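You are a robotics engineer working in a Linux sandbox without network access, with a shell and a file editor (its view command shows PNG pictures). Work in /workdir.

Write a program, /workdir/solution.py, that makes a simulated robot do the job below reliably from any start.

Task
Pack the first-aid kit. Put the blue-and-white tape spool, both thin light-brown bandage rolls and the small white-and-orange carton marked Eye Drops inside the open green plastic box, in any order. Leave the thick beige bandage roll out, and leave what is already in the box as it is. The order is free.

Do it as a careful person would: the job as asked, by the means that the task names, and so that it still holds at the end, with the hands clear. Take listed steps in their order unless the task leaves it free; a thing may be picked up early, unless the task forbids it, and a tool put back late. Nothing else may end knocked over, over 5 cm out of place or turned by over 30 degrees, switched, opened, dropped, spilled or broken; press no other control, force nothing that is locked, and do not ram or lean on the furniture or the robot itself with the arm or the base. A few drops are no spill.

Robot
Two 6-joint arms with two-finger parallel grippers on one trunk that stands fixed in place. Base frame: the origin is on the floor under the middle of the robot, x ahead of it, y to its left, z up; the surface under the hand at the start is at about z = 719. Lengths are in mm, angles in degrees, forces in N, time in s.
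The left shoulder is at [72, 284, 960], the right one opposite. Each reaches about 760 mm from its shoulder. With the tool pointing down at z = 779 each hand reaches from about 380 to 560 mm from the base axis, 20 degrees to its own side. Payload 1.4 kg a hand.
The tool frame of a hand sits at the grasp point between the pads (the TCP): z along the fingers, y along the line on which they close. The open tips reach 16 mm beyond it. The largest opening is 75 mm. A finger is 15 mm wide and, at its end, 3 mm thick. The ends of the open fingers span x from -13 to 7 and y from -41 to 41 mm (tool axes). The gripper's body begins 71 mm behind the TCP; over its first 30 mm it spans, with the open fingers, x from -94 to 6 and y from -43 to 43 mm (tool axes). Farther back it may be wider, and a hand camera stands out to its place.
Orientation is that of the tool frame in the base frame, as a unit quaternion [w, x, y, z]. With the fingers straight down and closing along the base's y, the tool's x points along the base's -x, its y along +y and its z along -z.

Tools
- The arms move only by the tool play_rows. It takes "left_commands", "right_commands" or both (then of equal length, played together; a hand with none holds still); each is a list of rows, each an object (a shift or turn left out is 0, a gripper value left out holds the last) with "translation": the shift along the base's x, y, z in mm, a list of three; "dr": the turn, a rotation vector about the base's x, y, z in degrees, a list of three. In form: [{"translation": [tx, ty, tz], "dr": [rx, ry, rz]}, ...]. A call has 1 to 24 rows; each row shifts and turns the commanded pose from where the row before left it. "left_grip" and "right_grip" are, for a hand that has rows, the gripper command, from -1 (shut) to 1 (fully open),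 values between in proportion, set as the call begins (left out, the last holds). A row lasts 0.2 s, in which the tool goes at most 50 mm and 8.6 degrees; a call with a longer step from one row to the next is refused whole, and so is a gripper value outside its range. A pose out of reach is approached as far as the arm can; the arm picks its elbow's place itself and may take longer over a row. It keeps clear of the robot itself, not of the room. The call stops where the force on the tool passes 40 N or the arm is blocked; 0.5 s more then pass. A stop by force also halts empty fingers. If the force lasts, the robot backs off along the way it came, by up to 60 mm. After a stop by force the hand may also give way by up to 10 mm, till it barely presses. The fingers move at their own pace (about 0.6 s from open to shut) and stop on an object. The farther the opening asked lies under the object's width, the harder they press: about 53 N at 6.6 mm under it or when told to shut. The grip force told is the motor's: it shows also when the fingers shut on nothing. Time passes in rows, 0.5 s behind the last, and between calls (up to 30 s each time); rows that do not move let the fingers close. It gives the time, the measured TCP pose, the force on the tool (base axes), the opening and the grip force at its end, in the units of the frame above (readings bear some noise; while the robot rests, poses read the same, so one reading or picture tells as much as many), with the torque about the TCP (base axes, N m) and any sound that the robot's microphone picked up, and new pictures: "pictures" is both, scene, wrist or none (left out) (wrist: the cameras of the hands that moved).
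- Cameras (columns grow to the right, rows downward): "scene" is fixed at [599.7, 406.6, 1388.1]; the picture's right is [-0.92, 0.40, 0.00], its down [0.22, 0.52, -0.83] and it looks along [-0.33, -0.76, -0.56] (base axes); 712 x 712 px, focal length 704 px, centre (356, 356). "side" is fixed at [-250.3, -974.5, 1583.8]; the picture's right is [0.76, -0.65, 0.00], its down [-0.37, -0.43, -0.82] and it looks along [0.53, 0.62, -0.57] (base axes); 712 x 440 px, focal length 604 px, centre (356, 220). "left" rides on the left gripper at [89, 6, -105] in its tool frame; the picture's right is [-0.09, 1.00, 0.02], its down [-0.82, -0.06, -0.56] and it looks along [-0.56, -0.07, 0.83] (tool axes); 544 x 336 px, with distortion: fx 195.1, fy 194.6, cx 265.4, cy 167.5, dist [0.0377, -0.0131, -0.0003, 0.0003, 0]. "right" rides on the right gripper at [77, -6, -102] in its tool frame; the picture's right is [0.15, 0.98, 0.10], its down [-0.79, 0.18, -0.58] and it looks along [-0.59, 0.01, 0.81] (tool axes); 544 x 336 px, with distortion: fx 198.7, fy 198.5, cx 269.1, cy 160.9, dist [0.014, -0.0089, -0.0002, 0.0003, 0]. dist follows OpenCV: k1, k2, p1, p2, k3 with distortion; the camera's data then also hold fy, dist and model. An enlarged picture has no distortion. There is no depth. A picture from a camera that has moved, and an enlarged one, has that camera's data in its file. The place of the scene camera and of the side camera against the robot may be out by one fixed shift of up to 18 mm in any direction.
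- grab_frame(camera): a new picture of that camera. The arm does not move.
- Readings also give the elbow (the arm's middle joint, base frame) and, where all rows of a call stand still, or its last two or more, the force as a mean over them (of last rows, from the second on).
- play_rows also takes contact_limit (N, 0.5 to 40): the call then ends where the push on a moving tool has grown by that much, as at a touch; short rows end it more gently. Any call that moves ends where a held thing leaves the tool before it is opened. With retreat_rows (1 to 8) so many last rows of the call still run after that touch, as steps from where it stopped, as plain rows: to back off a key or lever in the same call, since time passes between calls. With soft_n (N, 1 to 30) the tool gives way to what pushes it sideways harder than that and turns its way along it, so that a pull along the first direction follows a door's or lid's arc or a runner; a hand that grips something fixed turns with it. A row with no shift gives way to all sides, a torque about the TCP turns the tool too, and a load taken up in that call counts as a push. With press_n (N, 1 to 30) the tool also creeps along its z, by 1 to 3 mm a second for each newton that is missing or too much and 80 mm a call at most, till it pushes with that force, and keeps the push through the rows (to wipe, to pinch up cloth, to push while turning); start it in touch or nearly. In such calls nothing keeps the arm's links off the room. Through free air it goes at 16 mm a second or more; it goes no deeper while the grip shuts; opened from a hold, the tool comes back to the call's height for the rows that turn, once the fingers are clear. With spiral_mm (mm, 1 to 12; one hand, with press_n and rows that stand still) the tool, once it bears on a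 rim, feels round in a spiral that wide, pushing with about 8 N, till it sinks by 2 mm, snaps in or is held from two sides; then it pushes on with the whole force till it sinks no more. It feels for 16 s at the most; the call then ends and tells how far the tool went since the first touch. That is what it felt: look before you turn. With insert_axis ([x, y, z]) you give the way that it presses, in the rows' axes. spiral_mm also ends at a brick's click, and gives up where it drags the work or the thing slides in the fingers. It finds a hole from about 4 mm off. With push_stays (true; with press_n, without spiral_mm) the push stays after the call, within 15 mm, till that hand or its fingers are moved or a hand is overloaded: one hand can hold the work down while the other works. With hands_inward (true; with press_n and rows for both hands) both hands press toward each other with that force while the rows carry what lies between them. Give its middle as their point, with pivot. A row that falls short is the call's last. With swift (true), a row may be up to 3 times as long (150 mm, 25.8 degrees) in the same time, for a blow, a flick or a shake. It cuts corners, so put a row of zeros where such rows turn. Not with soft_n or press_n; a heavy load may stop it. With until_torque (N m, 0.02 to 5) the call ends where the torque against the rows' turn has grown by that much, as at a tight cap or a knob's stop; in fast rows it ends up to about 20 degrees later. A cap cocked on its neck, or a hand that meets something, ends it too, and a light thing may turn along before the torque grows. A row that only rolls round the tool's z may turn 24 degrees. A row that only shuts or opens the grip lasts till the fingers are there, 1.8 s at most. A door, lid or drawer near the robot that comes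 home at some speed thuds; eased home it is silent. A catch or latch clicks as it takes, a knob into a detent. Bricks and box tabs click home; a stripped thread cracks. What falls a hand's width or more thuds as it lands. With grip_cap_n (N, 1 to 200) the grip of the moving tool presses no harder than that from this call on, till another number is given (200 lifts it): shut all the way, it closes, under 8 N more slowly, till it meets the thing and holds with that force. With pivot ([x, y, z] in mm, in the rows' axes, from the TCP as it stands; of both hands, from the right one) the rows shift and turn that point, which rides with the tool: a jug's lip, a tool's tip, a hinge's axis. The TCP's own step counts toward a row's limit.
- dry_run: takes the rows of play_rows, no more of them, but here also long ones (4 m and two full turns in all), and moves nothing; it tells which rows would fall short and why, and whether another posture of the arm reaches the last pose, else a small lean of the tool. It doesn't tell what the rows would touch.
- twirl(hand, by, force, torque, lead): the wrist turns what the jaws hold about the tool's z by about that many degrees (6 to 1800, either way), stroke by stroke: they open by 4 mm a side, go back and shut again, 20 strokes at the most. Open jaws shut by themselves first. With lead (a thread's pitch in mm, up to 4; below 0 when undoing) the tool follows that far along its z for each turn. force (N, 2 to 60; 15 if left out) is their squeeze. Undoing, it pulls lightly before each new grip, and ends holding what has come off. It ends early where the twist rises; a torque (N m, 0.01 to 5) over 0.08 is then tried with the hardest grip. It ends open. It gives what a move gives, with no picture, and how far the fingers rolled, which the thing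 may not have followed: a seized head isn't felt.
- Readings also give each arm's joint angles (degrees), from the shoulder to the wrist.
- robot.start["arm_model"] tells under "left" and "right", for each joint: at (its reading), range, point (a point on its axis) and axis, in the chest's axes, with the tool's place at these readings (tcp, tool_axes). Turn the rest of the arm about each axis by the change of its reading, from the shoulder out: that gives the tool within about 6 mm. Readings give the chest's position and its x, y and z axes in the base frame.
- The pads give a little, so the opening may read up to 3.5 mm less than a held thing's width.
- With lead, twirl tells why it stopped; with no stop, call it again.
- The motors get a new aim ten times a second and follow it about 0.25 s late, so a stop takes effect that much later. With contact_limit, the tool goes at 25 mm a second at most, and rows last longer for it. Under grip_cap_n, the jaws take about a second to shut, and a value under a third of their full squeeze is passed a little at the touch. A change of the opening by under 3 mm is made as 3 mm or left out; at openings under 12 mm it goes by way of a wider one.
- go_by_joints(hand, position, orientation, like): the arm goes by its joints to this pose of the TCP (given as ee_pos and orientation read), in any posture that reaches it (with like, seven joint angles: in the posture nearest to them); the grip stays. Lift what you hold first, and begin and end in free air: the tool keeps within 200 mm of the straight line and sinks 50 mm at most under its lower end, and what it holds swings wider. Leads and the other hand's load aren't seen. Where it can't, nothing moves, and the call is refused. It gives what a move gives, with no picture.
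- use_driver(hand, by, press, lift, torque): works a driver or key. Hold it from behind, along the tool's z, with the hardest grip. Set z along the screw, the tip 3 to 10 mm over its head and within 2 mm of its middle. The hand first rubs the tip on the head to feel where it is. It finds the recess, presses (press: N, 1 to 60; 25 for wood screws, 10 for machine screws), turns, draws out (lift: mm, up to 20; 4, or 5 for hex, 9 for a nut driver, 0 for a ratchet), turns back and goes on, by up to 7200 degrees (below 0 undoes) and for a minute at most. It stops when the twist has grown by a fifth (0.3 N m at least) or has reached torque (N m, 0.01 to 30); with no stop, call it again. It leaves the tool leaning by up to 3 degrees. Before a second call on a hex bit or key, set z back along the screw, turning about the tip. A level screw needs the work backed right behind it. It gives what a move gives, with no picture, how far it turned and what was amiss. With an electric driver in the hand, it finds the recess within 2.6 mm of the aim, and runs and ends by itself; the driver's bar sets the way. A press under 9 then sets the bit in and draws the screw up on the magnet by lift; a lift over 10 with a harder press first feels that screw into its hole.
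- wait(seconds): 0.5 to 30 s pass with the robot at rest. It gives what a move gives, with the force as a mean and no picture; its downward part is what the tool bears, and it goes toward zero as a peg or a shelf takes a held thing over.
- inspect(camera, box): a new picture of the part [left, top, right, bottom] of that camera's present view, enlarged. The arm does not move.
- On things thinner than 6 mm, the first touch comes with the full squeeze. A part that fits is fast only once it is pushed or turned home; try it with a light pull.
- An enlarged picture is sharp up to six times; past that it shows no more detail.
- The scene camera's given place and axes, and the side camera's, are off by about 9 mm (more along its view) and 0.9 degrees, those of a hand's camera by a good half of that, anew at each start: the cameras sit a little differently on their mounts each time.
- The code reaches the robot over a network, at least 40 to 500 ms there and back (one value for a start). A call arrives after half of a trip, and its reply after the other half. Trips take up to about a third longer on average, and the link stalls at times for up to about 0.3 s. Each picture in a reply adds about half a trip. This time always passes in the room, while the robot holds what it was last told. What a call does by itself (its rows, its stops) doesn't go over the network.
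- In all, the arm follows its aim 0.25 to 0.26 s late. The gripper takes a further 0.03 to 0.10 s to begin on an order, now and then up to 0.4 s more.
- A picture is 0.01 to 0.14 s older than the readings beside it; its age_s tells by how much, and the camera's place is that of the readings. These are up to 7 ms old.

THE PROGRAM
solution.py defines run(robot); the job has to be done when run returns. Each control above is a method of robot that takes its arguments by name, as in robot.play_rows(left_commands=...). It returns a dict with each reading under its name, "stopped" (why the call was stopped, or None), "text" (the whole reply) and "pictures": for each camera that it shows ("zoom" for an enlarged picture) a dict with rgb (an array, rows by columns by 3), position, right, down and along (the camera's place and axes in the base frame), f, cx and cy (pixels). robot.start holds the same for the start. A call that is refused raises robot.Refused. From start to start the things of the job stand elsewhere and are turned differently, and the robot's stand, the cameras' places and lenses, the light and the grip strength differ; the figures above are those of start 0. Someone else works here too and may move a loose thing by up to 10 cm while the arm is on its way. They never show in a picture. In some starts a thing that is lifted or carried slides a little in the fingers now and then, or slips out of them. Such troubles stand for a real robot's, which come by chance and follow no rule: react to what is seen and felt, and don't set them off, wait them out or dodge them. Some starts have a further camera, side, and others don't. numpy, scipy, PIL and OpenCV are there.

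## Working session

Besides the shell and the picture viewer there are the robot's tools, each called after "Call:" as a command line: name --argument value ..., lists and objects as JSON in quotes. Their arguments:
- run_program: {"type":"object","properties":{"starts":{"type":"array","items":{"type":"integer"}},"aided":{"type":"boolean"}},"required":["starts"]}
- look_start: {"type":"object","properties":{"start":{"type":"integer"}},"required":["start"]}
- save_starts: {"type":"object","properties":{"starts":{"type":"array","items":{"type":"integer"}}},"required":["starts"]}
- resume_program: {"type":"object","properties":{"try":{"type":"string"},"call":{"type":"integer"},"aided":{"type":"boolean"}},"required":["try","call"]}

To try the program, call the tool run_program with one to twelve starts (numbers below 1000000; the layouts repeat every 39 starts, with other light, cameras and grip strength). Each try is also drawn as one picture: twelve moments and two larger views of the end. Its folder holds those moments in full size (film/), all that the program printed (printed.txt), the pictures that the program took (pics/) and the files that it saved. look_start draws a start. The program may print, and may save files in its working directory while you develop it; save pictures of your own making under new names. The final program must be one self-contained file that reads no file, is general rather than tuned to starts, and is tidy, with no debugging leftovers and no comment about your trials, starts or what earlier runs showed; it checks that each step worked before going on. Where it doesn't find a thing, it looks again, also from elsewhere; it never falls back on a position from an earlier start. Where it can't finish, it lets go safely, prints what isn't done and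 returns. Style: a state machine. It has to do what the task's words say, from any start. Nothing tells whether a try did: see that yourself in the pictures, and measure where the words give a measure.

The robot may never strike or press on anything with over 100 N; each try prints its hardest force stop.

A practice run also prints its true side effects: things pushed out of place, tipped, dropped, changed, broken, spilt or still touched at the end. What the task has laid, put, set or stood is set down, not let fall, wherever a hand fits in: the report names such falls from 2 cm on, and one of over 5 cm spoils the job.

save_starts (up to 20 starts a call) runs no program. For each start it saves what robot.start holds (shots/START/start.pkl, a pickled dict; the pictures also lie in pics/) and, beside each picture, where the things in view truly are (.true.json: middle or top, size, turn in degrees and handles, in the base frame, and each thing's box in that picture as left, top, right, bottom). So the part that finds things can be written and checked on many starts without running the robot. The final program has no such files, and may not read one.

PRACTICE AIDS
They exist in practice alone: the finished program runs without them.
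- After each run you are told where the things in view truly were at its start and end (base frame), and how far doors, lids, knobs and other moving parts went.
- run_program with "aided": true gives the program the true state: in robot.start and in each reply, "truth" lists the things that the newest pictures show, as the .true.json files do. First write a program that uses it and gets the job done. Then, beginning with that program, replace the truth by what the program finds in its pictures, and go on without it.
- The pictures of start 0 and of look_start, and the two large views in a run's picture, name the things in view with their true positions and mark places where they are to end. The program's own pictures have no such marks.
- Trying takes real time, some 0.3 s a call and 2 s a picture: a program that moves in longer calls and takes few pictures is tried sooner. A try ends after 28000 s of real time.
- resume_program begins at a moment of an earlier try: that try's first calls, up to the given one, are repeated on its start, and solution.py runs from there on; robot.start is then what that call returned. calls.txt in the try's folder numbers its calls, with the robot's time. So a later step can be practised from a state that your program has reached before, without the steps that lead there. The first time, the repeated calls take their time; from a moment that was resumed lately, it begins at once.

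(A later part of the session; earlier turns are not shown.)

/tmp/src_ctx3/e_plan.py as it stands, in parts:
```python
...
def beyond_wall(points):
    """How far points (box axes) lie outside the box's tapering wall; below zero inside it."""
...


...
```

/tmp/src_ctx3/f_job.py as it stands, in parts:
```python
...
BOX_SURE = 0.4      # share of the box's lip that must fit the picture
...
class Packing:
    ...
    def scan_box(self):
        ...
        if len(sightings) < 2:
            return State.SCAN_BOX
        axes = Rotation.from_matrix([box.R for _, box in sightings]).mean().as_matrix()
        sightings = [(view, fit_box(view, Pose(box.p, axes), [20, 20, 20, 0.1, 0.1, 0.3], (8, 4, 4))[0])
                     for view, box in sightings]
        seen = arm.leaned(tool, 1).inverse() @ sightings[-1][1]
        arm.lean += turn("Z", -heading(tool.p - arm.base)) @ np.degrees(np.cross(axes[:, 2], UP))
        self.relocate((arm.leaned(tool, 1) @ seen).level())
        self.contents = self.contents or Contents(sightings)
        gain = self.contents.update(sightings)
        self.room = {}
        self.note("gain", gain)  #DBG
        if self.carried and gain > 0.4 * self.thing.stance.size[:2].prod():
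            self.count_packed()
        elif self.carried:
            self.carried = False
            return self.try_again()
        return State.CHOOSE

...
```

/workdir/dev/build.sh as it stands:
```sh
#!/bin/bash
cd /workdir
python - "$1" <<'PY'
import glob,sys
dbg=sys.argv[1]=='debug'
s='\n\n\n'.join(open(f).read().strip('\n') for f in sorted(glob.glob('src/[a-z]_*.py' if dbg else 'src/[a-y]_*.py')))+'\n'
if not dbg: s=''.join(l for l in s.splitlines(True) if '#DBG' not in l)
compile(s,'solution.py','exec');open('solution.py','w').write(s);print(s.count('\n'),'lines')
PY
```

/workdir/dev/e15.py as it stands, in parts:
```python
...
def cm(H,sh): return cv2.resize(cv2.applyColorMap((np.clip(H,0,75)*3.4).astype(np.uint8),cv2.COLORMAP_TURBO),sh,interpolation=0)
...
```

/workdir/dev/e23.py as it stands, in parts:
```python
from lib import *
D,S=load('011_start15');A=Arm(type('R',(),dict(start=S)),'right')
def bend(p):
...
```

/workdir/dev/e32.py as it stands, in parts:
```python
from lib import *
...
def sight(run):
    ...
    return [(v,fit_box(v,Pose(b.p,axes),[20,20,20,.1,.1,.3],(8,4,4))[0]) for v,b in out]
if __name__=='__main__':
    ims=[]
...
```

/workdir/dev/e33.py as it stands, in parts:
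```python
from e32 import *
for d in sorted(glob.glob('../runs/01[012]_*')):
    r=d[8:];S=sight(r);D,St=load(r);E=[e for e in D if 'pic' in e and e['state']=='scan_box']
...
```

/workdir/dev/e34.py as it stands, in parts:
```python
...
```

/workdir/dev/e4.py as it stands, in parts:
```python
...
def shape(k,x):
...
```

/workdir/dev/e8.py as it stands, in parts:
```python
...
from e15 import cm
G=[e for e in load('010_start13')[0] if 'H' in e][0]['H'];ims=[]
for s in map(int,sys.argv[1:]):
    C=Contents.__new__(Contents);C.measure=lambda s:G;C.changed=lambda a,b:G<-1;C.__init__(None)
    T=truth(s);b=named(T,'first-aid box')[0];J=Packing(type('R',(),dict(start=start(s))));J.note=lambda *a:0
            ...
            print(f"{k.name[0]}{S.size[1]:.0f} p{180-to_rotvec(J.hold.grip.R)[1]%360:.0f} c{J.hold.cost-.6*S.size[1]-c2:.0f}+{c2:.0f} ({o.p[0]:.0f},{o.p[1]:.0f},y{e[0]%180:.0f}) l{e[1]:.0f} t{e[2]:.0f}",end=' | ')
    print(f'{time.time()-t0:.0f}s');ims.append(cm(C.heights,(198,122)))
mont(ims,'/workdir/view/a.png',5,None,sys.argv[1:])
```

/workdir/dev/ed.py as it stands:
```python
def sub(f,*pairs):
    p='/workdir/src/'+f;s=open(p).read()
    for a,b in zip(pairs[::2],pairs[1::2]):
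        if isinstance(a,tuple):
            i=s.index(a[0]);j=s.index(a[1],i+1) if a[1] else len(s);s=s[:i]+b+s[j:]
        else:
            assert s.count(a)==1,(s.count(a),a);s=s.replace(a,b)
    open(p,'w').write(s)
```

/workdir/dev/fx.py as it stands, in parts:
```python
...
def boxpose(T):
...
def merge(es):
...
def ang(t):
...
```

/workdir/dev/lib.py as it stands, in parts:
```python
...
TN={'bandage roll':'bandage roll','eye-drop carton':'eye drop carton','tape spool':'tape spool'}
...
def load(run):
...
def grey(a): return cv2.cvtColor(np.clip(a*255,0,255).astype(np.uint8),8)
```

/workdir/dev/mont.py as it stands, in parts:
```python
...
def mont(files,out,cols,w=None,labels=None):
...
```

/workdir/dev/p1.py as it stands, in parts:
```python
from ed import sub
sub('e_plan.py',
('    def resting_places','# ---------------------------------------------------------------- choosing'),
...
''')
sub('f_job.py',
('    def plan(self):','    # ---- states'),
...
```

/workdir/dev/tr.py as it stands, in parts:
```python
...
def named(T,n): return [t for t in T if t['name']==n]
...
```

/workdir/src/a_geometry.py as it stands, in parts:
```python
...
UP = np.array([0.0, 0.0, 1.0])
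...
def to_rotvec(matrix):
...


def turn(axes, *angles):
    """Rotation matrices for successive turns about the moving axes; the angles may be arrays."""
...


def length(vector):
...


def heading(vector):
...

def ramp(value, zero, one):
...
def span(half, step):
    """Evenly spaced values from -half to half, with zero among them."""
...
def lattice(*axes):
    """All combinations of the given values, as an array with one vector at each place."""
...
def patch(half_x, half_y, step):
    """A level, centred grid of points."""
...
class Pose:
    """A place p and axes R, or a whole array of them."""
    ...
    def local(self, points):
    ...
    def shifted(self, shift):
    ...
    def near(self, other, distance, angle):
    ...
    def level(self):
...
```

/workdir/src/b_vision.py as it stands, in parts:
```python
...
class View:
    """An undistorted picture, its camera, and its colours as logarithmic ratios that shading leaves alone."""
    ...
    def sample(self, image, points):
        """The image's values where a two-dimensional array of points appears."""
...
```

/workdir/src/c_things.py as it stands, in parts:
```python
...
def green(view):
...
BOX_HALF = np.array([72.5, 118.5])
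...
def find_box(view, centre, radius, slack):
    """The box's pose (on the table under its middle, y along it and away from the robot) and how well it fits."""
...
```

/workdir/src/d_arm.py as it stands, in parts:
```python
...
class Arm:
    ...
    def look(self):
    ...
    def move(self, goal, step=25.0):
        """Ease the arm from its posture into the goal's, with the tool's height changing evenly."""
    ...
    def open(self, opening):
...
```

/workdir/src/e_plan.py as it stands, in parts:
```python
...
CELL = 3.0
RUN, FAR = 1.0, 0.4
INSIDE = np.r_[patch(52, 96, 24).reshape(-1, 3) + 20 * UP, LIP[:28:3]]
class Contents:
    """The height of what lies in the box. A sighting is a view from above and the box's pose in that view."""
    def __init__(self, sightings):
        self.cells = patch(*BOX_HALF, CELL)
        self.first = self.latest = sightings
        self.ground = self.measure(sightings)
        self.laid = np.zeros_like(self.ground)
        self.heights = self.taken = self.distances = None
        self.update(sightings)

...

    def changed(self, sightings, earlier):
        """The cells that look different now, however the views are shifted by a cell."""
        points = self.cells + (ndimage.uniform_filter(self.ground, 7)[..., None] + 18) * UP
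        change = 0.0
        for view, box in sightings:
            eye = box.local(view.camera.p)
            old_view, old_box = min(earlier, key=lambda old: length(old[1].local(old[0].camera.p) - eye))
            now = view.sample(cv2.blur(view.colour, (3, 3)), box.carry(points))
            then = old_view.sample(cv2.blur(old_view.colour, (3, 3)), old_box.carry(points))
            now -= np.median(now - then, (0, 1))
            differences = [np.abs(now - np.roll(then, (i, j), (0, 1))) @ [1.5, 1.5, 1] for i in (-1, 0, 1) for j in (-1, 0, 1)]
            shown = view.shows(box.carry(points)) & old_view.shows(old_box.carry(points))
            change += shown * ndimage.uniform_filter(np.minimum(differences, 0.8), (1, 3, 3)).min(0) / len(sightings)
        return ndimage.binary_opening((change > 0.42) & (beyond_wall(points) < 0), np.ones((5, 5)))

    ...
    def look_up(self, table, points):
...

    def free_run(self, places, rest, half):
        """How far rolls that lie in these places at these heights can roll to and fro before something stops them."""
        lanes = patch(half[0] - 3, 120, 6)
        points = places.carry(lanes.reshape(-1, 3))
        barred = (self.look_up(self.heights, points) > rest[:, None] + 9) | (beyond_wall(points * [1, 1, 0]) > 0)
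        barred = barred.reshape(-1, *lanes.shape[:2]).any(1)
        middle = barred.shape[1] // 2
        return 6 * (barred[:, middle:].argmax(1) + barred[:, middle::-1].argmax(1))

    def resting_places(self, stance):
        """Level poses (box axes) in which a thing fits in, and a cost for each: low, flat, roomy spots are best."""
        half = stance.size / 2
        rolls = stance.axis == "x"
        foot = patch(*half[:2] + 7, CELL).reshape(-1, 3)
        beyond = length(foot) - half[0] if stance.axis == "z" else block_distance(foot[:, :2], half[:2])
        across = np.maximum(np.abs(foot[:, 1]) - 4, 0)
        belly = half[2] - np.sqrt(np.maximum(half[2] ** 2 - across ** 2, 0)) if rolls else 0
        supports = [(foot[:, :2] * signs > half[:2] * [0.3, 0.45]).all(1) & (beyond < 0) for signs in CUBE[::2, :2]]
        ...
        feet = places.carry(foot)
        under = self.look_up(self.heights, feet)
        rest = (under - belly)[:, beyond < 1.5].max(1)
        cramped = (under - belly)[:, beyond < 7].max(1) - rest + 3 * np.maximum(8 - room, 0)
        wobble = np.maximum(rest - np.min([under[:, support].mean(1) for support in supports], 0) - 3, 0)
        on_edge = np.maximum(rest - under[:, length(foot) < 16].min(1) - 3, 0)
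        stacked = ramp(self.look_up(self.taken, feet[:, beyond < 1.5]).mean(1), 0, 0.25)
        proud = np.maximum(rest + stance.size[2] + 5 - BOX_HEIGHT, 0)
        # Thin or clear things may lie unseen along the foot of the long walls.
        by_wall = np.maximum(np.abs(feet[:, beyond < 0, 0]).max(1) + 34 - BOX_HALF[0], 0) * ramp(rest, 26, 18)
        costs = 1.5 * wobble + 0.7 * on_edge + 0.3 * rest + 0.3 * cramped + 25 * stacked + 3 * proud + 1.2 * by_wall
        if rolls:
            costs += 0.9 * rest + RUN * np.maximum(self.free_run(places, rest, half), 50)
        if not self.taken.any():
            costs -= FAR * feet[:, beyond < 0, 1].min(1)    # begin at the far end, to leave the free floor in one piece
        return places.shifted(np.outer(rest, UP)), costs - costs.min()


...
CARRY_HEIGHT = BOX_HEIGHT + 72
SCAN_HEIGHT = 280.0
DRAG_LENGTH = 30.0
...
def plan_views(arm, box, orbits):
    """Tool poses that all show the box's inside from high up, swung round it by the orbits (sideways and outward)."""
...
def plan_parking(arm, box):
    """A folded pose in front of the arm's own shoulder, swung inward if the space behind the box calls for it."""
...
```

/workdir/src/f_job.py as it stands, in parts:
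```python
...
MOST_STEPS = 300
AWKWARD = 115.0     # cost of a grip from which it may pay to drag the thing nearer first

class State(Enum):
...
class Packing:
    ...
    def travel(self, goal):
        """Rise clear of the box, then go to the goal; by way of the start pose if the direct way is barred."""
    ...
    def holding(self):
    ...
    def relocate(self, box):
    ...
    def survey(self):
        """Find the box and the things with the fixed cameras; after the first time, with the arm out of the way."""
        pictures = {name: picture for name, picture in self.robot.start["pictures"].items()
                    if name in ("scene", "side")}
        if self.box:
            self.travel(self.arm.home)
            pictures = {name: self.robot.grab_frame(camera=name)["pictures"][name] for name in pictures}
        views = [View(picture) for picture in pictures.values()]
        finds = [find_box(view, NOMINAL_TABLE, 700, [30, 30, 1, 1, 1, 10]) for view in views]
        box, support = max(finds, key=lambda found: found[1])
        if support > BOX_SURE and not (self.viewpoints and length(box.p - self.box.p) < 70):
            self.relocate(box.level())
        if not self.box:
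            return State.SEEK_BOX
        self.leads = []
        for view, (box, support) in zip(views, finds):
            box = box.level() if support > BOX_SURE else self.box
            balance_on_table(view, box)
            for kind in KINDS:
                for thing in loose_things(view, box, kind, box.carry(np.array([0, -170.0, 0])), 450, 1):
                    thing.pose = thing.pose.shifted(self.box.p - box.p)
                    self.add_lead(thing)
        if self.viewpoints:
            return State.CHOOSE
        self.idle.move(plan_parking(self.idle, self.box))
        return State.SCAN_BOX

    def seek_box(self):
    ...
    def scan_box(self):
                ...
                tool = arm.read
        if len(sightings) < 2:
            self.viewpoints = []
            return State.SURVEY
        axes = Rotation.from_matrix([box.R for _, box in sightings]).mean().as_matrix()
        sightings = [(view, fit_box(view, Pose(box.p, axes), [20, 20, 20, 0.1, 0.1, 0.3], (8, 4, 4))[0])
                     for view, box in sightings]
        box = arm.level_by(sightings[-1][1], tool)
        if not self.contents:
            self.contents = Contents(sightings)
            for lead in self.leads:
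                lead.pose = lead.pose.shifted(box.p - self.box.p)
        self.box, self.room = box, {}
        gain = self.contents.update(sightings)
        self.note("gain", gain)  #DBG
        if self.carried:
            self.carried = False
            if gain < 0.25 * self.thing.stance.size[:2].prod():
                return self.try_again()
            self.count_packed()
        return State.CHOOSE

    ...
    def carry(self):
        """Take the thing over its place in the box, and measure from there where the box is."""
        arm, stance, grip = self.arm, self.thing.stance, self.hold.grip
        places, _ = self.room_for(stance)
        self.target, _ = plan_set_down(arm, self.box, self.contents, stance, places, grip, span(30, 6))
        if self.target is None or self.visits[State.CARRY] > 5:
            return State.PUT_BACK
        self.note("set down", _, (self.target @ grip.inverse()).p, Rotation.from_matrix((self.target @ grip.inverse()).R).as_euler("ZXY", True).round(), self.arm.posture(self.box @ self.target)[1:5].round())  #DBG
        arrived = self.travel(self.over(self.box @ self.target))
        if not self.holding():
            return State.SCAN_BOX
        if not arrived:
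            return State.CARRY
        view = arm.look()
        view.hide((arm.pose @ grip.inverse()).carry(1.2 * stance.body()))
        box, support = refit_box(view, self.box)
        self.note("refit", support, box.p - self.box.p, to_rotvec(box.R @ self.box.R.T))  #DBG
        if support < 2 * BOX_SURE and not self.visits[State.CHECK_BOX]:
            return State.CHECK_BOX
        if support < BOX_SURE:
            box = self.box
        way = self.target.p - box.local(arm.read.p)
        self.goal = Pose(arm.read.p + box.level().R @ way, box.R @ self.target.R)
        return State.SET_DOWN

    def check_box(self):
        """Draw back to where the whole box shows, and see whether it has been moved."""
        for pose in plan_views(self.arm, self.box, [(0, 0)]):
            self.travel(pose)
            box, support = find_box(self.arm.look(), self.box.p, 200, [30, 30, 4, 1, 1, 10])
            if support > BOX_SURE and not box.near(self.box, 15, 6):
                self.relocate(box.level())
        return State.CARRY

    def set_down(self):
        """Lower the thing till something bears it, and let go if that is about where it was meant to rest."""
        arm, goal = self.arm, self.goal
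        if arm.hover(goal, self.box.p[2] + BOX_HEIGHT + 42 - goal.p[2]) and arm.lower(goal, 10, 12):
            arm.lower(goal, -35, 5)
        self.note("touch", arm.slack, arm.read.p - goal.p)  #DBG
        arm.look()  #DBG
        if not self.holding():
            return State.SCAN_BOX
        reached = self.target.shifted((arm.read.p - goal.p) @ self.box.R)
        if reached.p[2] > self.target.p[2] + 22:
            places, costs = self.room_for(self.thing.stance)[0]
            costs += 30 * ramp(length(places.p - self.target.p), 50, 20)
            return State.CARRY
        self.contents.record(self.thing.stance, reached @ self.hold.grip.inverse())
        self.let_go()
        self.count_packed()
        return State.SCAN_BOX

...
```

```bash
cd /workdir/dev && python - <<'E'
from ed import sub
sub('e_plan.py','SCAN_HEIGHT = 280.0','SCAN_HEIGHT = 300.0',
('        lanes = patch(half[0]','    def resting_places'),'''        lanes = lattice(np.linspace(3 - half[0], half[0] - 3, 9), span(90, 3), [0])[:, :, 0]
        points = places.carry(lanes.reshape(-1, 3))
        barred = (self.look_up(self.heights, points) > rest[:, None] + half[2]) | (beyond_wall(points) > 0)
        barred = barred.reshape(-1, *lanes.shape[:2]).any(1)
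        barred[:, [0, -1]] = True
        middle = barred.shape[1] // 2
        return 3 * (barred[:, middle:].argmax(1) + barred[:, middle::-1].argmax(1) - 1) - 2 * half[1]

''',
'np.abs(feet[:, beyond < 0, 0]).max(1) + 34','np.abs(feet[:, (beyond < 0) & (belly < 1), 0]).max(1) + 34',
'RUN * np.maximum(self.free_run(places, rest, half), 50)','RUN * np.maximum(self.free_run(places, rest, half), 15)',
'RUN, FAR = 1.0, 0.4','RUN, FAR = 1.0, 0.7')
sub('f_job.py',
'''        self.idle.move(plan_parking(self.idle, self.box))
        return State.SCAN_BOX
''','''        self.idle.move(plan_parking(self.idle, self.box))
        return State.CHECK_BOX
''',
'''        if not self.contents:
            self.contents = Contents(sightings)
            for lead in self.leads:
                lead.pose = lead.pose.shifted(box.p - self.box.p)
        self.box, self.room = box, {}
''','''        self.contents = self.contents or Contents(sightings)
        self.box, self.room = box, {}
''',
('    def check_box','    def set_down'),'''    def check_box(self):
        """See from where the whole box shows if it stands elsewhere than thought; the first leads share that error."""
        for pose in plan_views(self.arm, self.box, [(0, -6)]):
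            self.travel(pose)
            box, support = find_box(self.arm.look(), self.box.p, 200, [30, 30, 10, 4, 4, 10])
            self.note("check", support, box and (box.p - self.box.p, to_rotvec(box.R @ self.box.R.T)))  #DBG
            if support > BOX_SURE and not box.level().near(self.box, 12, 4):
                for lead in [] if self.contents else self.leads:
                    lead.pose = lead.pose.shifted(box.p - self.box.p)
                self.relocate(box.level())
        return State.CARRY if self.holding() else State.SCAN_BOX

''')
s=open('e8.py').read()
s=s.replace("G=[e for e in load('010_start13')[0] if 'H' in e][0]['H'];ims=[]","GG=[g for k,g in enumerate(pickle.load(open('maps.pkl','rb'))) if k not in(2,12,13)];ims=[]").replace("    C=Contents.__new__","    G=GG[s%len(GG)];C=Contents.__new__")
open('e8.py','w').write(s)
E
python e34.py 0 1 4 7 8 9 14 15 16 46 58; python e8.py 0 1 2 3 4 5 6 7 8 9 > /tmp/a.txt & python e8.py 10 11 12 13 14 15 16 17 18 19 > /tmp/b.txt; wait; cat /tmp/a.txt /tmp/b.txt
```

```text
0 [  32   19  297] [ 29 -48 294] [-32 -20 297] in [0.91, 0.93, 0.93] lip [0.8, 0.8, 0.8] [174.0 -28.0  86.0 492.0] vmax 136 0.1s
1 [ 22 -22 302] [ 19 -89 288] [-42 -61 293] in [0.93, 0.91, 0.91] lip [0.8, 0.8, 0.8] [162.0 -18.0  91.0 478.0] vmax 107 0.1s
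4 [ 41 -45 302] [  41 -111  282] [-21 -88 293] in [0.93, 0.95, 0.95] lip [1.0, 1.0, 1.0] [161.0 -28.0  92.0 491.0] vmax 100 0.1s
7 [ 23 -21 302] [ 22 -88 288] [-40 -62 293] in [0.93, 0.91, 0.93] lip [0.6, 0.5, 0.7] [172.0 -23.0  90.0 490.0] vmax 99 0.1s
8 [ 38 -47 302] [  35 -114  282] [-26 -87 293] in [0.95, 0.96, 0.96] lip [0.9, 1.0, 1.0] [161.0 -28.0  92.0 496.0] vmax 87 0.1s
9 [ 24 -20 302] [ 27 -87 288] [-36 -64 293] in [0.91, 0.91, 0.91] lip [0.7, 0.8, 0.8] [162.0 -23.0  92.0 487.0] vmax 109 0.1s
14 [  30   22  297] [ 33 -46 294] [-31 -22 297] in [0.93, 0.89, 0.89] lip [0.6, 0.6, 0.6] [148.0  16.0 -90.0 493.0] vmax 66 0.1s
15 [ 46 -40 302] [  54 -106  282] [-10 -90 293] in [0.95, 0.93, 0.96] lip [0.9, 0.9, 1.0] [162.0 -33.0  91.0 497.0] vmax 110 0.1s
16 [ 25 -19 302] [ 29 -86 288] [-34 -65 293] in [0.95, 0.93, 0.95] lip [0.9, 0.8, 0.9] [172.0 -28.0  89.0 496.0] vmax 121 0.1s
46 [ 23 -21 302] [ 22 -88 288] [-40 -62 293] in [0.91, 0.91, 0.91] lip [0.6, 0.7, 0.7] [173.0 -23.0  89.0 505.0] vmax 118 0.1s
58 [ 37 -48 302] [  33 -114  282] [-27 -86 293] in [0.91, 0.93, 0.93] lip [0.8, 0.8, 0.8] [167.0 -28.0  75.0 489.0] vmax 112 0.1s
0: b28 p20 c4+1 (16,65,y130) l-10 t0 | b28 p5 c5+2 (16,-10,y100) l0 t0 | e31 p15 c4+5 (-28,15,y90) l0 t0 | t39 p25 c4+2 (8,-80,y90) l0 t6 | 7s
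1: b28 p40 c4+4 (20,60,y70) l0 t0 | b28 p25 c8+2 (20,-15,y60) l0 t0 | e56 p-5 c19+2 (12,-80,y90) l0 t-6 | t39 p45 c9+0 (-32,5,y160) l0 t0 | 7s
2: b28 p42 c34+4 (20,60,y70) l0 t0 | b28 p15 c6+4 (20,-15,y60) l-10 t0 | e31 p-28 c8+32 (-28,30,y160) l6 t-12 | t39 p15 c4+0 (8,-80,y90) l0 t0 | 7s
3: b28 p20 c4+4 (16,60,y120) l-10 t0 | b28 p25 c7+2 (16,-20,y50) l0 t0 | e31 p35 c5+2 (-28,10,y100) l0 t0 | t39 p30 c6+7 (4,-80,y90) l0 t6 | 8s
4: b28 p40 c5+15 (12,65,y90) l0 t0 | b28 p25 c7+16 (0,-40,y20) l-10 t0 | e31 p35 c4+0 (-28,5,y100) l0 t0 | t39 p48 c51+19 (4,-80,y90) l0 t18 | 6s
5: b28 p30 c5+7 (20,60,y70) l0 t0 | b28 p25 c7+1 (28,-10,y70) l-10 t0 | e31 p25 c5+4 (-28,10,y100) l0 t0 | t39 p38 c11+10 (4,-80,y90) l0 t12 | 8s
6: b28 p25 c4+18 (20,65,y140) l-20 t0 | b28 p27 c8+2 (16,-5,y100) l-10 t-0 | e31 p35 c4+5 (-32,5,y100) l0 t0 | t39 p42 c19+16 (4,-80,y90) l0 t12 | 9s
7: b28 p40 c4+6 (20,60,y70) l0 t0 | b28 p15 c7+11 (28,-15,y70) l-10 t-6 | e31 p15 c6+8 (-28,5,y90) l6 t-6 | t39 p38 c9+10 (4,-80,y90) l0 t12 | 8s
8: b28 p40 c5+23 (16,65,y90) l0 t0 | b28 p15 c6+10 (0,-45,y20) l-10 t0 | e31 p30 c4+6 (-28,0,y90) l6 t0 | t39 p48 c16+26 (-28,60,y110) l0 t0 | 7s
9: b28 p42 c3+11 (16,60,y80) l0 t0 | b28 p0 c5+21 (24,-15,y60) l0 t0 | e31 p30 c5+0 (-28,5,y100) l0 t0 | t39 p45 c32+17 (4,-80,y90) l0 t12 | 7s
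10: b28 p35 c5+13 (16,65,y130) l-20 t0 | b28 p15 c6+10 (20,-15,y110) l-10 t-6 | e31 p35 c5+4 (-28,15,y100) l0 t0 | t39 p48 c26+22 (4,-80,y90) l0 t18 | 7s
11: b28 p40 c4+3 (20,60,y70) l0 t0 | b28 p15 c6+5 (16,-20,y60) l0 t-6 | e31 p30 c4+6 (-32,5,y100) l0 t0 | t39 p38 c10+11 (4,-80,y90) l0 t12 | 7s
12: b28 p45 c4+7 (20,60,y70) l0 t0 | b28 p25 c7+9 (20,-15,y60) l0 t0 | e31 p30 c6+5 (-28,15,y90) l6 t0 | t39 p45 c19+19 (4,-80,y90) l0 t18 | 7s
13: b28 p40 c4+16 (12,65,y90) l0 t0 | b28 p30 c8+17 (28,-15,y70) l0 t0 | e31 p22 c6+11 (-32,0,y100) l6 t-6 | t39 p40 c81+7 (8,-80,y90) l0 t12 | 8s
14: b28 p30 c4+21 (16,65,y90) l0 t0 | b28 p35 c7+4 (24,-15,y60) l0 t0 | e31 p35 c5+2 (-28,10,y100) l0 t0 | t39 p45 c22+20 (4,-80,y90) l0 t18 | 8s
15: b28 p40 c5+40 (16,65,y140) l-20 t6 | b28 p15 c6+17 (4,-40,y20) l-10 t-6 | e31 p40 c5+5 (-28,0,y100) l0 t0 | DRAG 119 [-24.5  17.4  -0.0] [ 22.7 124.0  21.7 -85.4 503.9  99.6] | 11s
16: b28 p25 c5+6 (12,60,y120) l-10 t0 | b28 p0 c5+3 (20,-20,y50) l0 t0 | e31 p30 c6+4 (-28,10,y100) l0 t0 | t39 p45 c18+23 (4,-80,y90) l0 t18 | 8s
17: b28 p40 c4+23 (12,65,y90) l0 t0 | b28 p35 c7+21 (16,-20,y100) l-10 t0 | e31 p25 c9+10 (-32,5,y100) l6 t-6 | t39 p45 c40+16 (4,-80,y90) l0 t12 | 7s
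18: b28 p30 c5+19 (16,65,y130) l-20 t0 | b28 p35 c7+9 (16,-10,y100) l-10 t0 | e31 p35 c4+6 (-28,5,y100) l0 t0 | t39 p42 c13+16 (4,-80,y90) l0 t12 | 8s
19: b28 p35 c4+13 (20,60,y70) l0 t0 | b28 p27 c6+13 (28,-15,y70) l-10 t-0 | e31 p25 c4+1 (-28,20,y100) l0 t0 | t39 p15 c35+0 (8,-80,y90) l0 t0 | 9s
```

View /workdir/view/a.png

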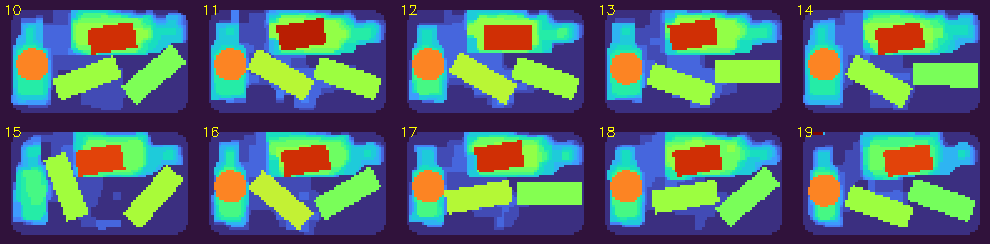

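```bash
cd /workdir/dev && cat > e35.py <<'E'
from e32 import *
import os
R=[d[8:] for d in sorted(glob.glob('../runs/01[012]_*')) if d[8:] not in('011_start1','012_start40','012_start46','010_start13','011_start15')]
def cached(r):
    f=f'/tmp/s_{r}.pkl'
    if not os.path.exists(f): pickle.dump([(v.rgb,v.colour,v.free,v.f,v.centre,v.camera.p,v.camera.R,b.p,b.R) for v,b in sight(r)],open(f,'wb'))
    out=[]
    for rgb,c,fr,ff,ce,p,Rr,bp,bR in pickle.load(open(f,'rb')):
        v=View.__new__(View);v.rgb,v.colour,v.free,v.f,v.centre,v.camera=rgb,c,fr,ff,ce,Pose(p,Rr);v.red,v.yellow,v.light=np.moveaxis(c,-1,0);out.append((v,Pose(bp,bR)))
    return out
if __name__=='__main__':
  ims=[]
  for r in R:
    S=cached(r);P=patch(73,119,1)+8*UP
    g=np.mean([v.sample(green(v).astype(np.float32),b.carry(P)) for v,b in S],0);red=np.mean([v.sample(v.red.copy(),b.carry(P)) for v,b in S],0)
    v,b=S[2];ims.append(np.hstack([v.sample(v.rgb,b.carry(P))[...,::-1],grey(g*1.5),grey(-red*2)]))
  mont(ims,'/workdir/view/a.png',2,None,R)
E
python e35.py
```

```text
(no output)
```

View /workdir/view/a.png

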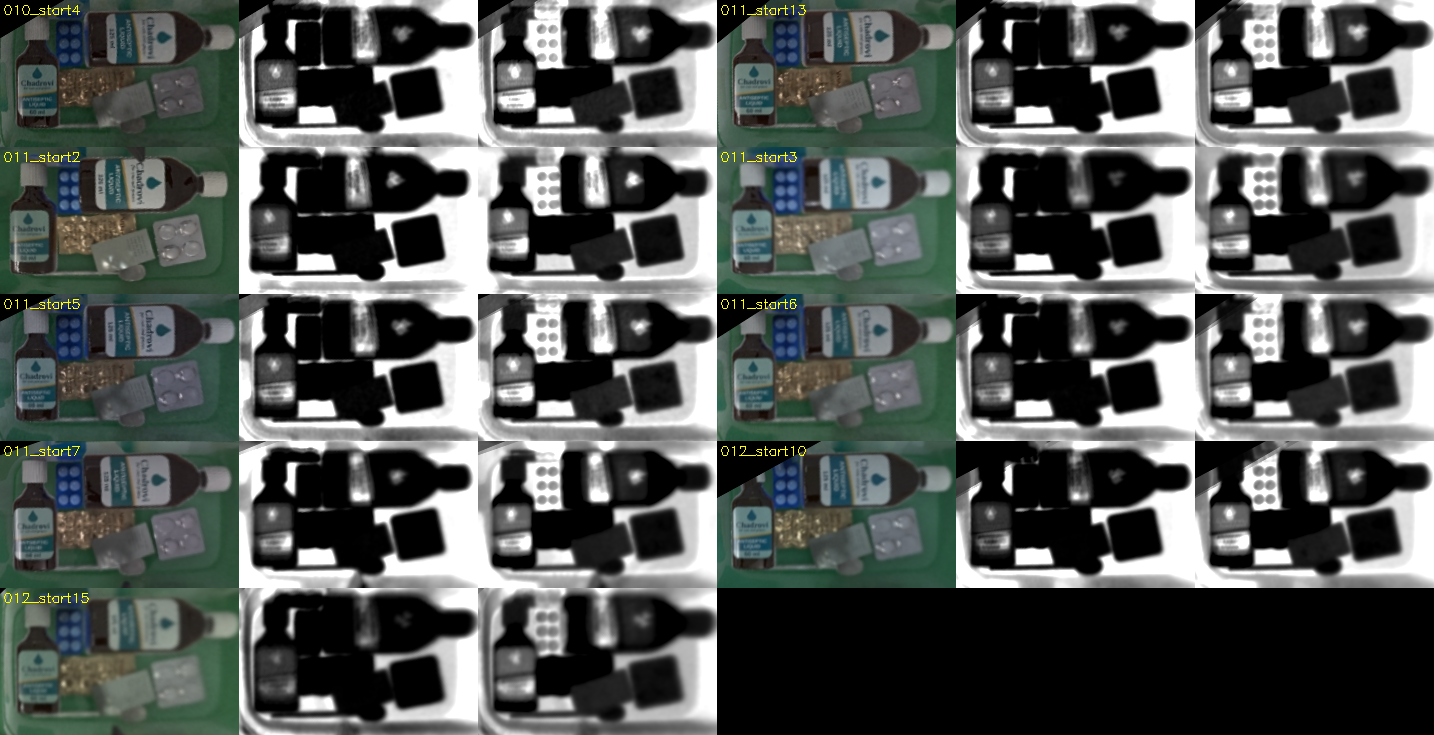

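```bash
cd /workdir/dev && python - <<'E'
from ed import sub
sub('e_plan.py',
'''        self.laid = np.zeros_like(self.ground)
''','''        self.tippy = self.find_tippy(sightings)
        self.laid = np.zeros_like(self.ground)
''',
'''    def changed(self''','''    def find_tippy(self, sightings):
        """How near each cell is to low things at the foot of the long walls, which a load would tip up."""
        greens = [view.sample(green(view) + 1 - view.free, box.carry(self.cells + 8 * UP)) for view, box in sightings]
        covered = (np.mean(greens, 0) < 0.15) & (beyond_wall(self.cells) < 0)
        low = ndimage.maximum_filter(self.ground, 5) < 18
        return ndimage.gaussian_filter(1.0 * (covered & low & (np.abs(self.cells[..., 0]) > BOX_HALF[0] - 30)), 3)

    def changed(self''',
('    def free_run','    def resting_places'),'''    def rolling_cost(self, places, rest, half):
        """A cost for how far rolls that rest in these places can roll to and fro, and for what they meet on the way."""
        lanes = lattice(span(90, 3), np.linspace(3 - half[0], half[0] - 3, 9), [0])[:, :, 0, [1, 0, 2]]
        points = places.carry(lanes.reshape(-1, 3)).reshape(-1, *lanes.shape)
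        barred = (self.look_up(self.heights, points).max(2) > rest[:, None] + half[2]) | (beyond_wall(points) > 0).any(2)
        barred = ndimage.maximum_filter1d(barred, 9, 1)
        middle = len(lanes) // 2
        barred[:, middle] = False
        free = ~barred & (barred.cumsum(1) == barred[:, :middle].sum(1, keepdims=True))
        return RUN * np.maximum(3 * free.sum(1), 20) + SWEPT * (self.look_up(self.tippy, points).max(2) * free).max(1)

''',
('        # Thin or clear','        if not self.taken.any'),'''        tippy = self.look_up(self.tippy, feet[:, (beyond < 0) & (belly < 1)]).max(1) * ramp(rest, 26, 18)
        costs = 1.5 * wobble + 0.7 * on_edge + 0.3 * rest + 0.3 * cramped + 25 * stacked + 3 * proud + TIPPY * tippy
        if rolls:
            costs += 0.9 * rest + self.rolling_cost(places, rest, half)
''',
'RUN, FAR = 1.0, 0.7','RUN, FAR, TIPPY, SWEPT = 0.5, 0.7, 120, 80')
s=open('e8.py').read()
s=s.replace("GG=[g for k,g in enumerate(pickle.load(open('maps.pkl','rb'))) if k not in(2,12,13)];ims=[]","from e35 import R as RR,cached\nims=[]").replace("G=GG[s%len(GG)];C=Contents.__new__(Contents);C.measure=lambda s:G;C.changed=lambda a,b:G<-1;C.__init__(None)","C=Contents(cached(RR[s%len(RR)]));C.changed=lambda a,b:C.ground<-1").replace("cm(C.heights,","cm(np.maximum(C.heights,C.tippy*100),")
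open('e8.py','w').write(s)
E
python e8.py 0 1 2 3 4 5 6 7 8 9 > /tmp/a.txt & sleep 5; python e8.py 10 11 12 13 14 15 16 17 18 19 > /tmp/b.txt; wait; cat /tmp/a.txt /tmp/b.txt
```

```text
0: b28 p35 c5+3 (24,60,y60) l0 t0 | b28 p10 c5+11 (4,-45,y10) l10 t0 | e31 p15 c4+1 (-28,15,y90) l0 t0 | t39 p25 c4+3 (8,-80,y90) l0 t6 | 7s
1: b28 p40 c4+2 (24,60,y70) l0 t0 | b28 p25 c8+23 (8,-45,y10) l0 t0 | e56 p-15 c13+10 (-32,5,y10) l6 t-6 | t39 p42 c14+20 (4,-80,y90) l0 t12 | 7s
2: b28 p42 c35+1 (24,60,y70) l0 t0 | b28 p15 c6+18 (4,-40,y20) l0 t0 | e31 p-28 c8+34 (-28,25,y160) l6 t-12 | t39 p12 c4+0 (8,-80,y90) l0 t0 | 8s
3: b28 p35 c4+2 (28,60,y70) l-10 t-0 | b28 p10 c5+1 (24,-20,y120) l-10 t0 | e31 p35 c4+3 (-28,10,y100) l0 t0 | t39 p30 c6+4 (4,-80,y90) l0 t6 | 8s
4: b28 p35 c4+19 (16,65,y130) l-20 t0 | b28 p35 c7+2 (16,-10,y100) l-10 t0 | e31 p35 c5+5 (-32,5,y100) l0 t0 | t39 p48 c51+19 (4,-80,y90) l0 t18 | 6s
5: b28 p30 c4+7 (20,60,y70) l0 t0 | b28 p10 c5+3 (28,-20,y110) l-10 t0 | e31 p25 c5+4 (-28,20,y100) l0 t0 | t39 p38 c11+10 (4,-80,y90) l0 t12 | 8s
6: b28 p35 c5+17 (28,60,y70) l0 t0 | b28 p10 c5+12 (8,-45,y10) l-10 t0 | e31 p30 c4+0 (-28,15,y100) l0 t0 | t39 p42 c19+16 (4,-80,y90) l0 t12 | 9s
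7: b28 p40 c4+2 (24,60,y70) l0 t0 | b28 p10 c5+14 (8,-40,y0) l-10 t0 | e31 p18 c8+3 (-28,10,y100) l0 t-6 | t39 p38 c9+11 (4,-80,y90) l0 t12 | 6s
8: b28 p40 c4+22 (24,60,y80) l0 t0 | b28 p45 c8+5 (-28,60,y110) l0 t0 | e31 p25 c5+5 (16,-15,y90) l0 t0 | t39 p48 c16+2 (-32,-10,y160) l0 t6 | 8s
9: b28 p42 c6+8 (24,60,y70) l0 t0 | b28 p12 c5+19 (8,-40,y20) l-10 t0 | e31 p30 c5+4 (-28,15,y90) l6 t0 | t39 p45 c32+19 (12,-80,y90) l0 t18 | 7s
10: b28 p35 c4+14 (16,65,y130) l-20 t0 | b28 p30 c8+10 (16,-10,y100) l-10 t0 | e31 p35 c5+4 (-28,20,y100) l0 t0 | t39 p48 c26+24 (4,-80,y90) l0 t18 | 8s
11: b28 p40 c5+2 (24,60,y70) l0 t0 | b28 p10 c5+13 (4,-40,y20) l0 t0 | e31 p25 c5+0 (-28,5,y100) l0 t0 | t39 p38 c10+10 (8,-80,y90) l0 t12 | 9s
12: b28 p40 c4+10 (24,60,y70) l0 t0 | b28 p15 c6+3 (16,-75,y160) l10 t0 | e31 p30 c6+5 (-28,10,y90) l6 t0 | t39 p48 c15+18 (12,-15,y0) l0 t12 | 8s
13: b28 p40 c4+22 (12,65,y90) l0 t0 | b28 p25 c8+11 (20,-20,y110) l-10 t-0 | e31 p22 c6+12 (-32,0,y100) l6 t-6 | t39 p40 c81+7 (4,-80,y90) l0 t12 | 8s
14: b28 p35 c4+12 (24,60,y70) l0 t0 | b28 p10 c5+7 (16,-75,y160) l10 t0 | e31 p35 c4+4 (-28,15,y100) l0 t0 | t39 p45 c18+21 (16,-25,y0) l0 t12 | 8s
15: b28 p35 c5+33 (12,75,y170) l-20 t0 | b28 p35 c8+14 (16,-15,y100) l-10 t0 | e31 p40 c4+3 (-28,0,y100) l0 t0 | DRAG 112 [-24.5  17.4  -0.0] [ 22.7 124.0  21.7 -85.4 503.9  99.6] | 12s
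16: b28 p40 c4+8 (24,60,y60) l0 t0 | b28 p10 c5+14 (8,-40,y0) l-10 t0 | e31 p30 c6+0 (-28,15,y100) l0 t0 | t39 p45 c18+21 (4,-80,y90) l0 t18 | 7s
17: b28 p40 c4+25 (24,60,y80) l0 t0 | b28 p15 c6+7 (16,-65,y140) l0 t0 | e31 p25 c9+9 (-32,-0,y100) l6 t-6 | t39 p48 c37+26 (-28,55,y100) l6 t6 | 7s
18: b28 p35 c5+13 (16,65,y130) l-20 t0 | b28 p15 c6+4 (12,-10,y100) l0 t-6 | e31 p30 c4+6 (-28,10,y90) l6 t0 | t39 p42 c13+16 (4,-80,y90) l0 t12 | 8s
19: b28 p35 c4+6 (24,60,y70) l0 t0 | b28 p25 c7+23 (8,-45,y10) l0 t0 | e31 p30 c5+3 (-28,25,y100) l0 t0 | t39 p15 c36+0 (12,-80,y100) l0 t0 | 8s
```

View /workdir/view/a.png

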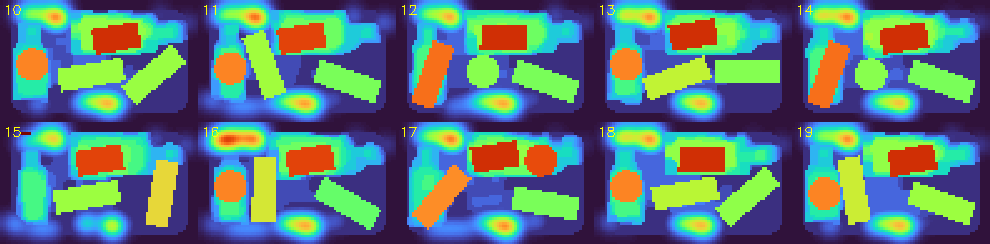

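```bash
cd /workdir/dev && python - <<'E'
from ed import sub
sub('e_plan.py','costs += 0.9 * rest + self','costs += 1.9 * rest + self')
E
cat > pe.py <<'E'
# pe.py RUNNO... : planned vs real place of each set-down (box axes; radial/tangential error)
from lib import *
from fx import *
import re
A=[]
for a in sys.argv[1:]:
 if a=='-q': continue
 for d in sorted(glob.glob(f'/workdir/runs/{a}*')):
    D,S=load(d.split('/')[-1]);out=[];n=0;plan=None
    for l in open(d+'/log.txt'):
        m=re.match(r'  (\d+) ',l)
        if m:n=int(m[1])
        if l.startswith('== carry'):kind=l[9:].strip()
        if '# set down' in l: x=[float(v) for v in re.findall(r'-?\d+\.\d+',l)];plan=(np.array(x[1:4]),x[4:7])
        if '# touch' in l: touch=[float(v) for v in re.findall(r'-?\d+\.\d+',l)][1:]
        if l.startswith('== scan_box') and plan:
            T=merge([e for e in D if e.get('truth') and e['n']>n][:3]);B=boxpose(T);c=named(T,TN[kind])
            if c:
                t=min(c,key=lambda t:length(B.local(np.array(t['centre']))-plan[0]));e=B.local(np.array(t['centre']))-plan[0]
                Z=turn('Z',-heading(B.p-[60,-300,0]));r=Z@B.R@e;tc=Z@touch;dy=(ang(t)[0]-heading(B.R[:,0])-plan[1][0]+90)%180-90
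                out.append(f"{kind[0]}({plan[0][0]:.0f},{plan[0][1]:.0f},y{plan[1][0]%180:.0f} l{plan[1][1]:.0f} t{plan[1][2]:.0f}) e({r[0]:.0f},{r[1]:.0f},{r[2]:.0f}{'' if kind[0]=='t' else f',y{dy:.0f}'}) T({tc[0]:.0f},{tc[1]:.0f},{tc[2]:.0f})");A.append((kind[0],*r,*tc))
            plan=None
    if '-q' not in sys.argv: print(d[18:],' | '.join(out))
for k in 'bet':
    x=np.array([a[1:] for a in A if a[0]==k]);print(k,len(x),'median',np.median(x,0),'mad',1.48*np.median(np.abs(x-np.median(x,0)),0))
E
python pe.py 011 012
```

```text
start1 b(24,60,y70 l0 t0) e(2,0,-1,y-2) T(4,-1,1) | b(16,-30,y40 l0 t0) e(-3,2,-10,y-6) T(2,-0,-9) | e(-32,-0,y10 l6 t-6) e(-0,5,-1,y83) T(4,1,-5) | t(-32,70,y160 l0 t0) e(-3,-35,-20) T(4,0,-2)
start13 b(12,65,y90 l0 t0) e(3,-1,-4,y-1) T(4,-0,5) | b(24,-15,y70 l0 t0) e(2,-5,-3,y3) T(3,0,5) | e(-28,5,y90 l6 t-12) e(0,-6,-3,y6) T(3,-1,10) | t(4,-80,y90 l0 t12) e(27,-12,-12) T(6,-0,-2)
start15 b(16,75,y160 l-20 t0) e(3,-0,-14,y-4) T(3,0,-1) | b(20,-10,y100 l-10 t0) e(-6,-5,-2,y1) T(4,0,-3) | e(-28,-0,y100 l0 t0) e(6,-4,-3,y3) T(4,-0,2)
start2 b(24,60,y90 l-10 t-6) e(1,-2,-1,y-9) T(4,-1,3) | b(28,-20,y110 l-10 t-18) e(9,-5,-7,y-7) T(3,-0,3) | e(-28,-10,y0 l0 t-12) e(3,-28,-9,y8) T(0,3,5) | t(4,-80,y100 l0 t0) e(9,0,-3) T(3,0,-3)
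start3 b(16,60,y90 l0 t-6) e(7,-5,-1,y2) T(1,-1,4) | b(20,-20,y50 l0 t0) e(-3,11,-6,y-2) T(2,-1,-7) | e(-28,10,y90 l0 t0) e(1,-3,-3,y1) T(3,-0,0) | t(4,-80,y90 l0 t6) e(-8,4,-3) T(6,0,-4)
start5 b(16,65,y130 l-10 t-6) e(8,2,-0,y3) T(2,0,7) | b(16,-15,y80 l0 t0) e(-7,3,-2,y-1) T(4,-1,2) | e(-28,5,y90 l0 t0) e(5,-1,-3,y3) T(4,-0,-4) | t(4,-80,y90 l0 t12) e(4,-4,-3) T(6,-2,-6)
start6 b(20,60,y130 l-20 t0) e(13,-0,0,y1) T(4,0,4) | b(20,-15,y80 l0 t-6) e(1,-5,-1,y-3) T(2,-0,-1) | e(-28,5,y100 l0 t0) e(5,-3,-2,y3) T(5,0,-3) | t(-0,-80,y90 l0 t12) e(-9,3,-2) T(6,-0,-6)
start7 b(16,60,y80 l0 t-6) e(3,-5,-1,y3) T(3,0,4) | b(24,-15,y60 l-10 t-0) e(-8,-1,-2,y12) T(2,-0,3) | e(-28,20,y100 l0 t-6) e(4,-4,1,y1) T(4,1,1) | t(4,-80,y90 l0 t6) e(-7,1,-2) T(3,-0,-5)
start10 b(16,65,y90 l0 t0) e(-7,-4,2,y-1) T(-4,-1,3) | b(24,-20,y90 l-10 t-0) e(4,-1,-3,y-6) T(3,0,-3) | e(-28,5,y100 l0 t0) e(10,-6,-0,y0) T(4,0,5) | t(4,-80,y90 l0 t18) e(7,-6,-3) T(6,-2,-4)
start15 b(12,65,y90 l10 t0) e(4,-3,-2,y-1) T(5,-0,3) | b(16,-15,y90 l0 t0) e(-1,1,-2,y-1) T(6,0,-1) | e(-32,0,y100 l6 t0) e(1,-2,-3,y0) T(6,-0,-5)
start40 b(12,65,y90 l0 t0) e(-4,1,0,y-2) T(4,-1,-0) | b(-28,5,y90 l10 t-6) e(13,-2,-1,y-0) T(3,1,6) | e(24,-70,y0 l0 t-12) e(36,-21,-17,y4) T(2,-0,3) | t(12,75,y90 l0 t6) e(-18,-27,-21) T(5,-1,-2)
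start46 b(8,65,y90 l0 t0) e(5,0,-4,y1) T(2,-0,-4) | b(8,-25,y60 l0 t0) e(3,-3,-9,y6) T(3,-3,-13) | e(12,-75,y20 l6 t-6) e(12,-6,-2,y-4) T(2,-1,-0) | t(-24,15,y170 l0 t0) e(-4,-9,-10) T(3,0,-11)
b 24 median [ 2.4 -1.2 -2.0  3.3 -0.3  2.4] mad [ 6.0  3.6  1.7  1.4  0.5  4.1]
e 12 median [ 4.3 -4.2 -3.0  3.8 -0.1  0.7] mad [ 5.1  2.8  1.5  1.6  0.6  5.7]
t 10 median [-3.5 -4.9 -3.0  5.3 -0.1 -4.1] mad [  9.8  10.1   1.5   1.5   0.6   2.2]
```

```bash
cd /workdir/dev && python - <<'E'
from ed import sub
sub('f_job.py','''        self.goal = Pose(arm.read.p + box.level().R @ way, box.R @ self.target.R)
''','''        splay = SPLAY * turn("Z", heading(arm.read.p - arm.base))[:, 0]
        self.goal = Pose(arm.read.p + box.level().R @ way - splay, box.R @ self.target.R)
''','AWKWARD = 115.0','SPLAY = 3.0         # how far the soft arm gives way outward as it comes to bear on something\nAWKWARD = 115.0')
E
./build.sh debug
```

```text
1424 lines
```

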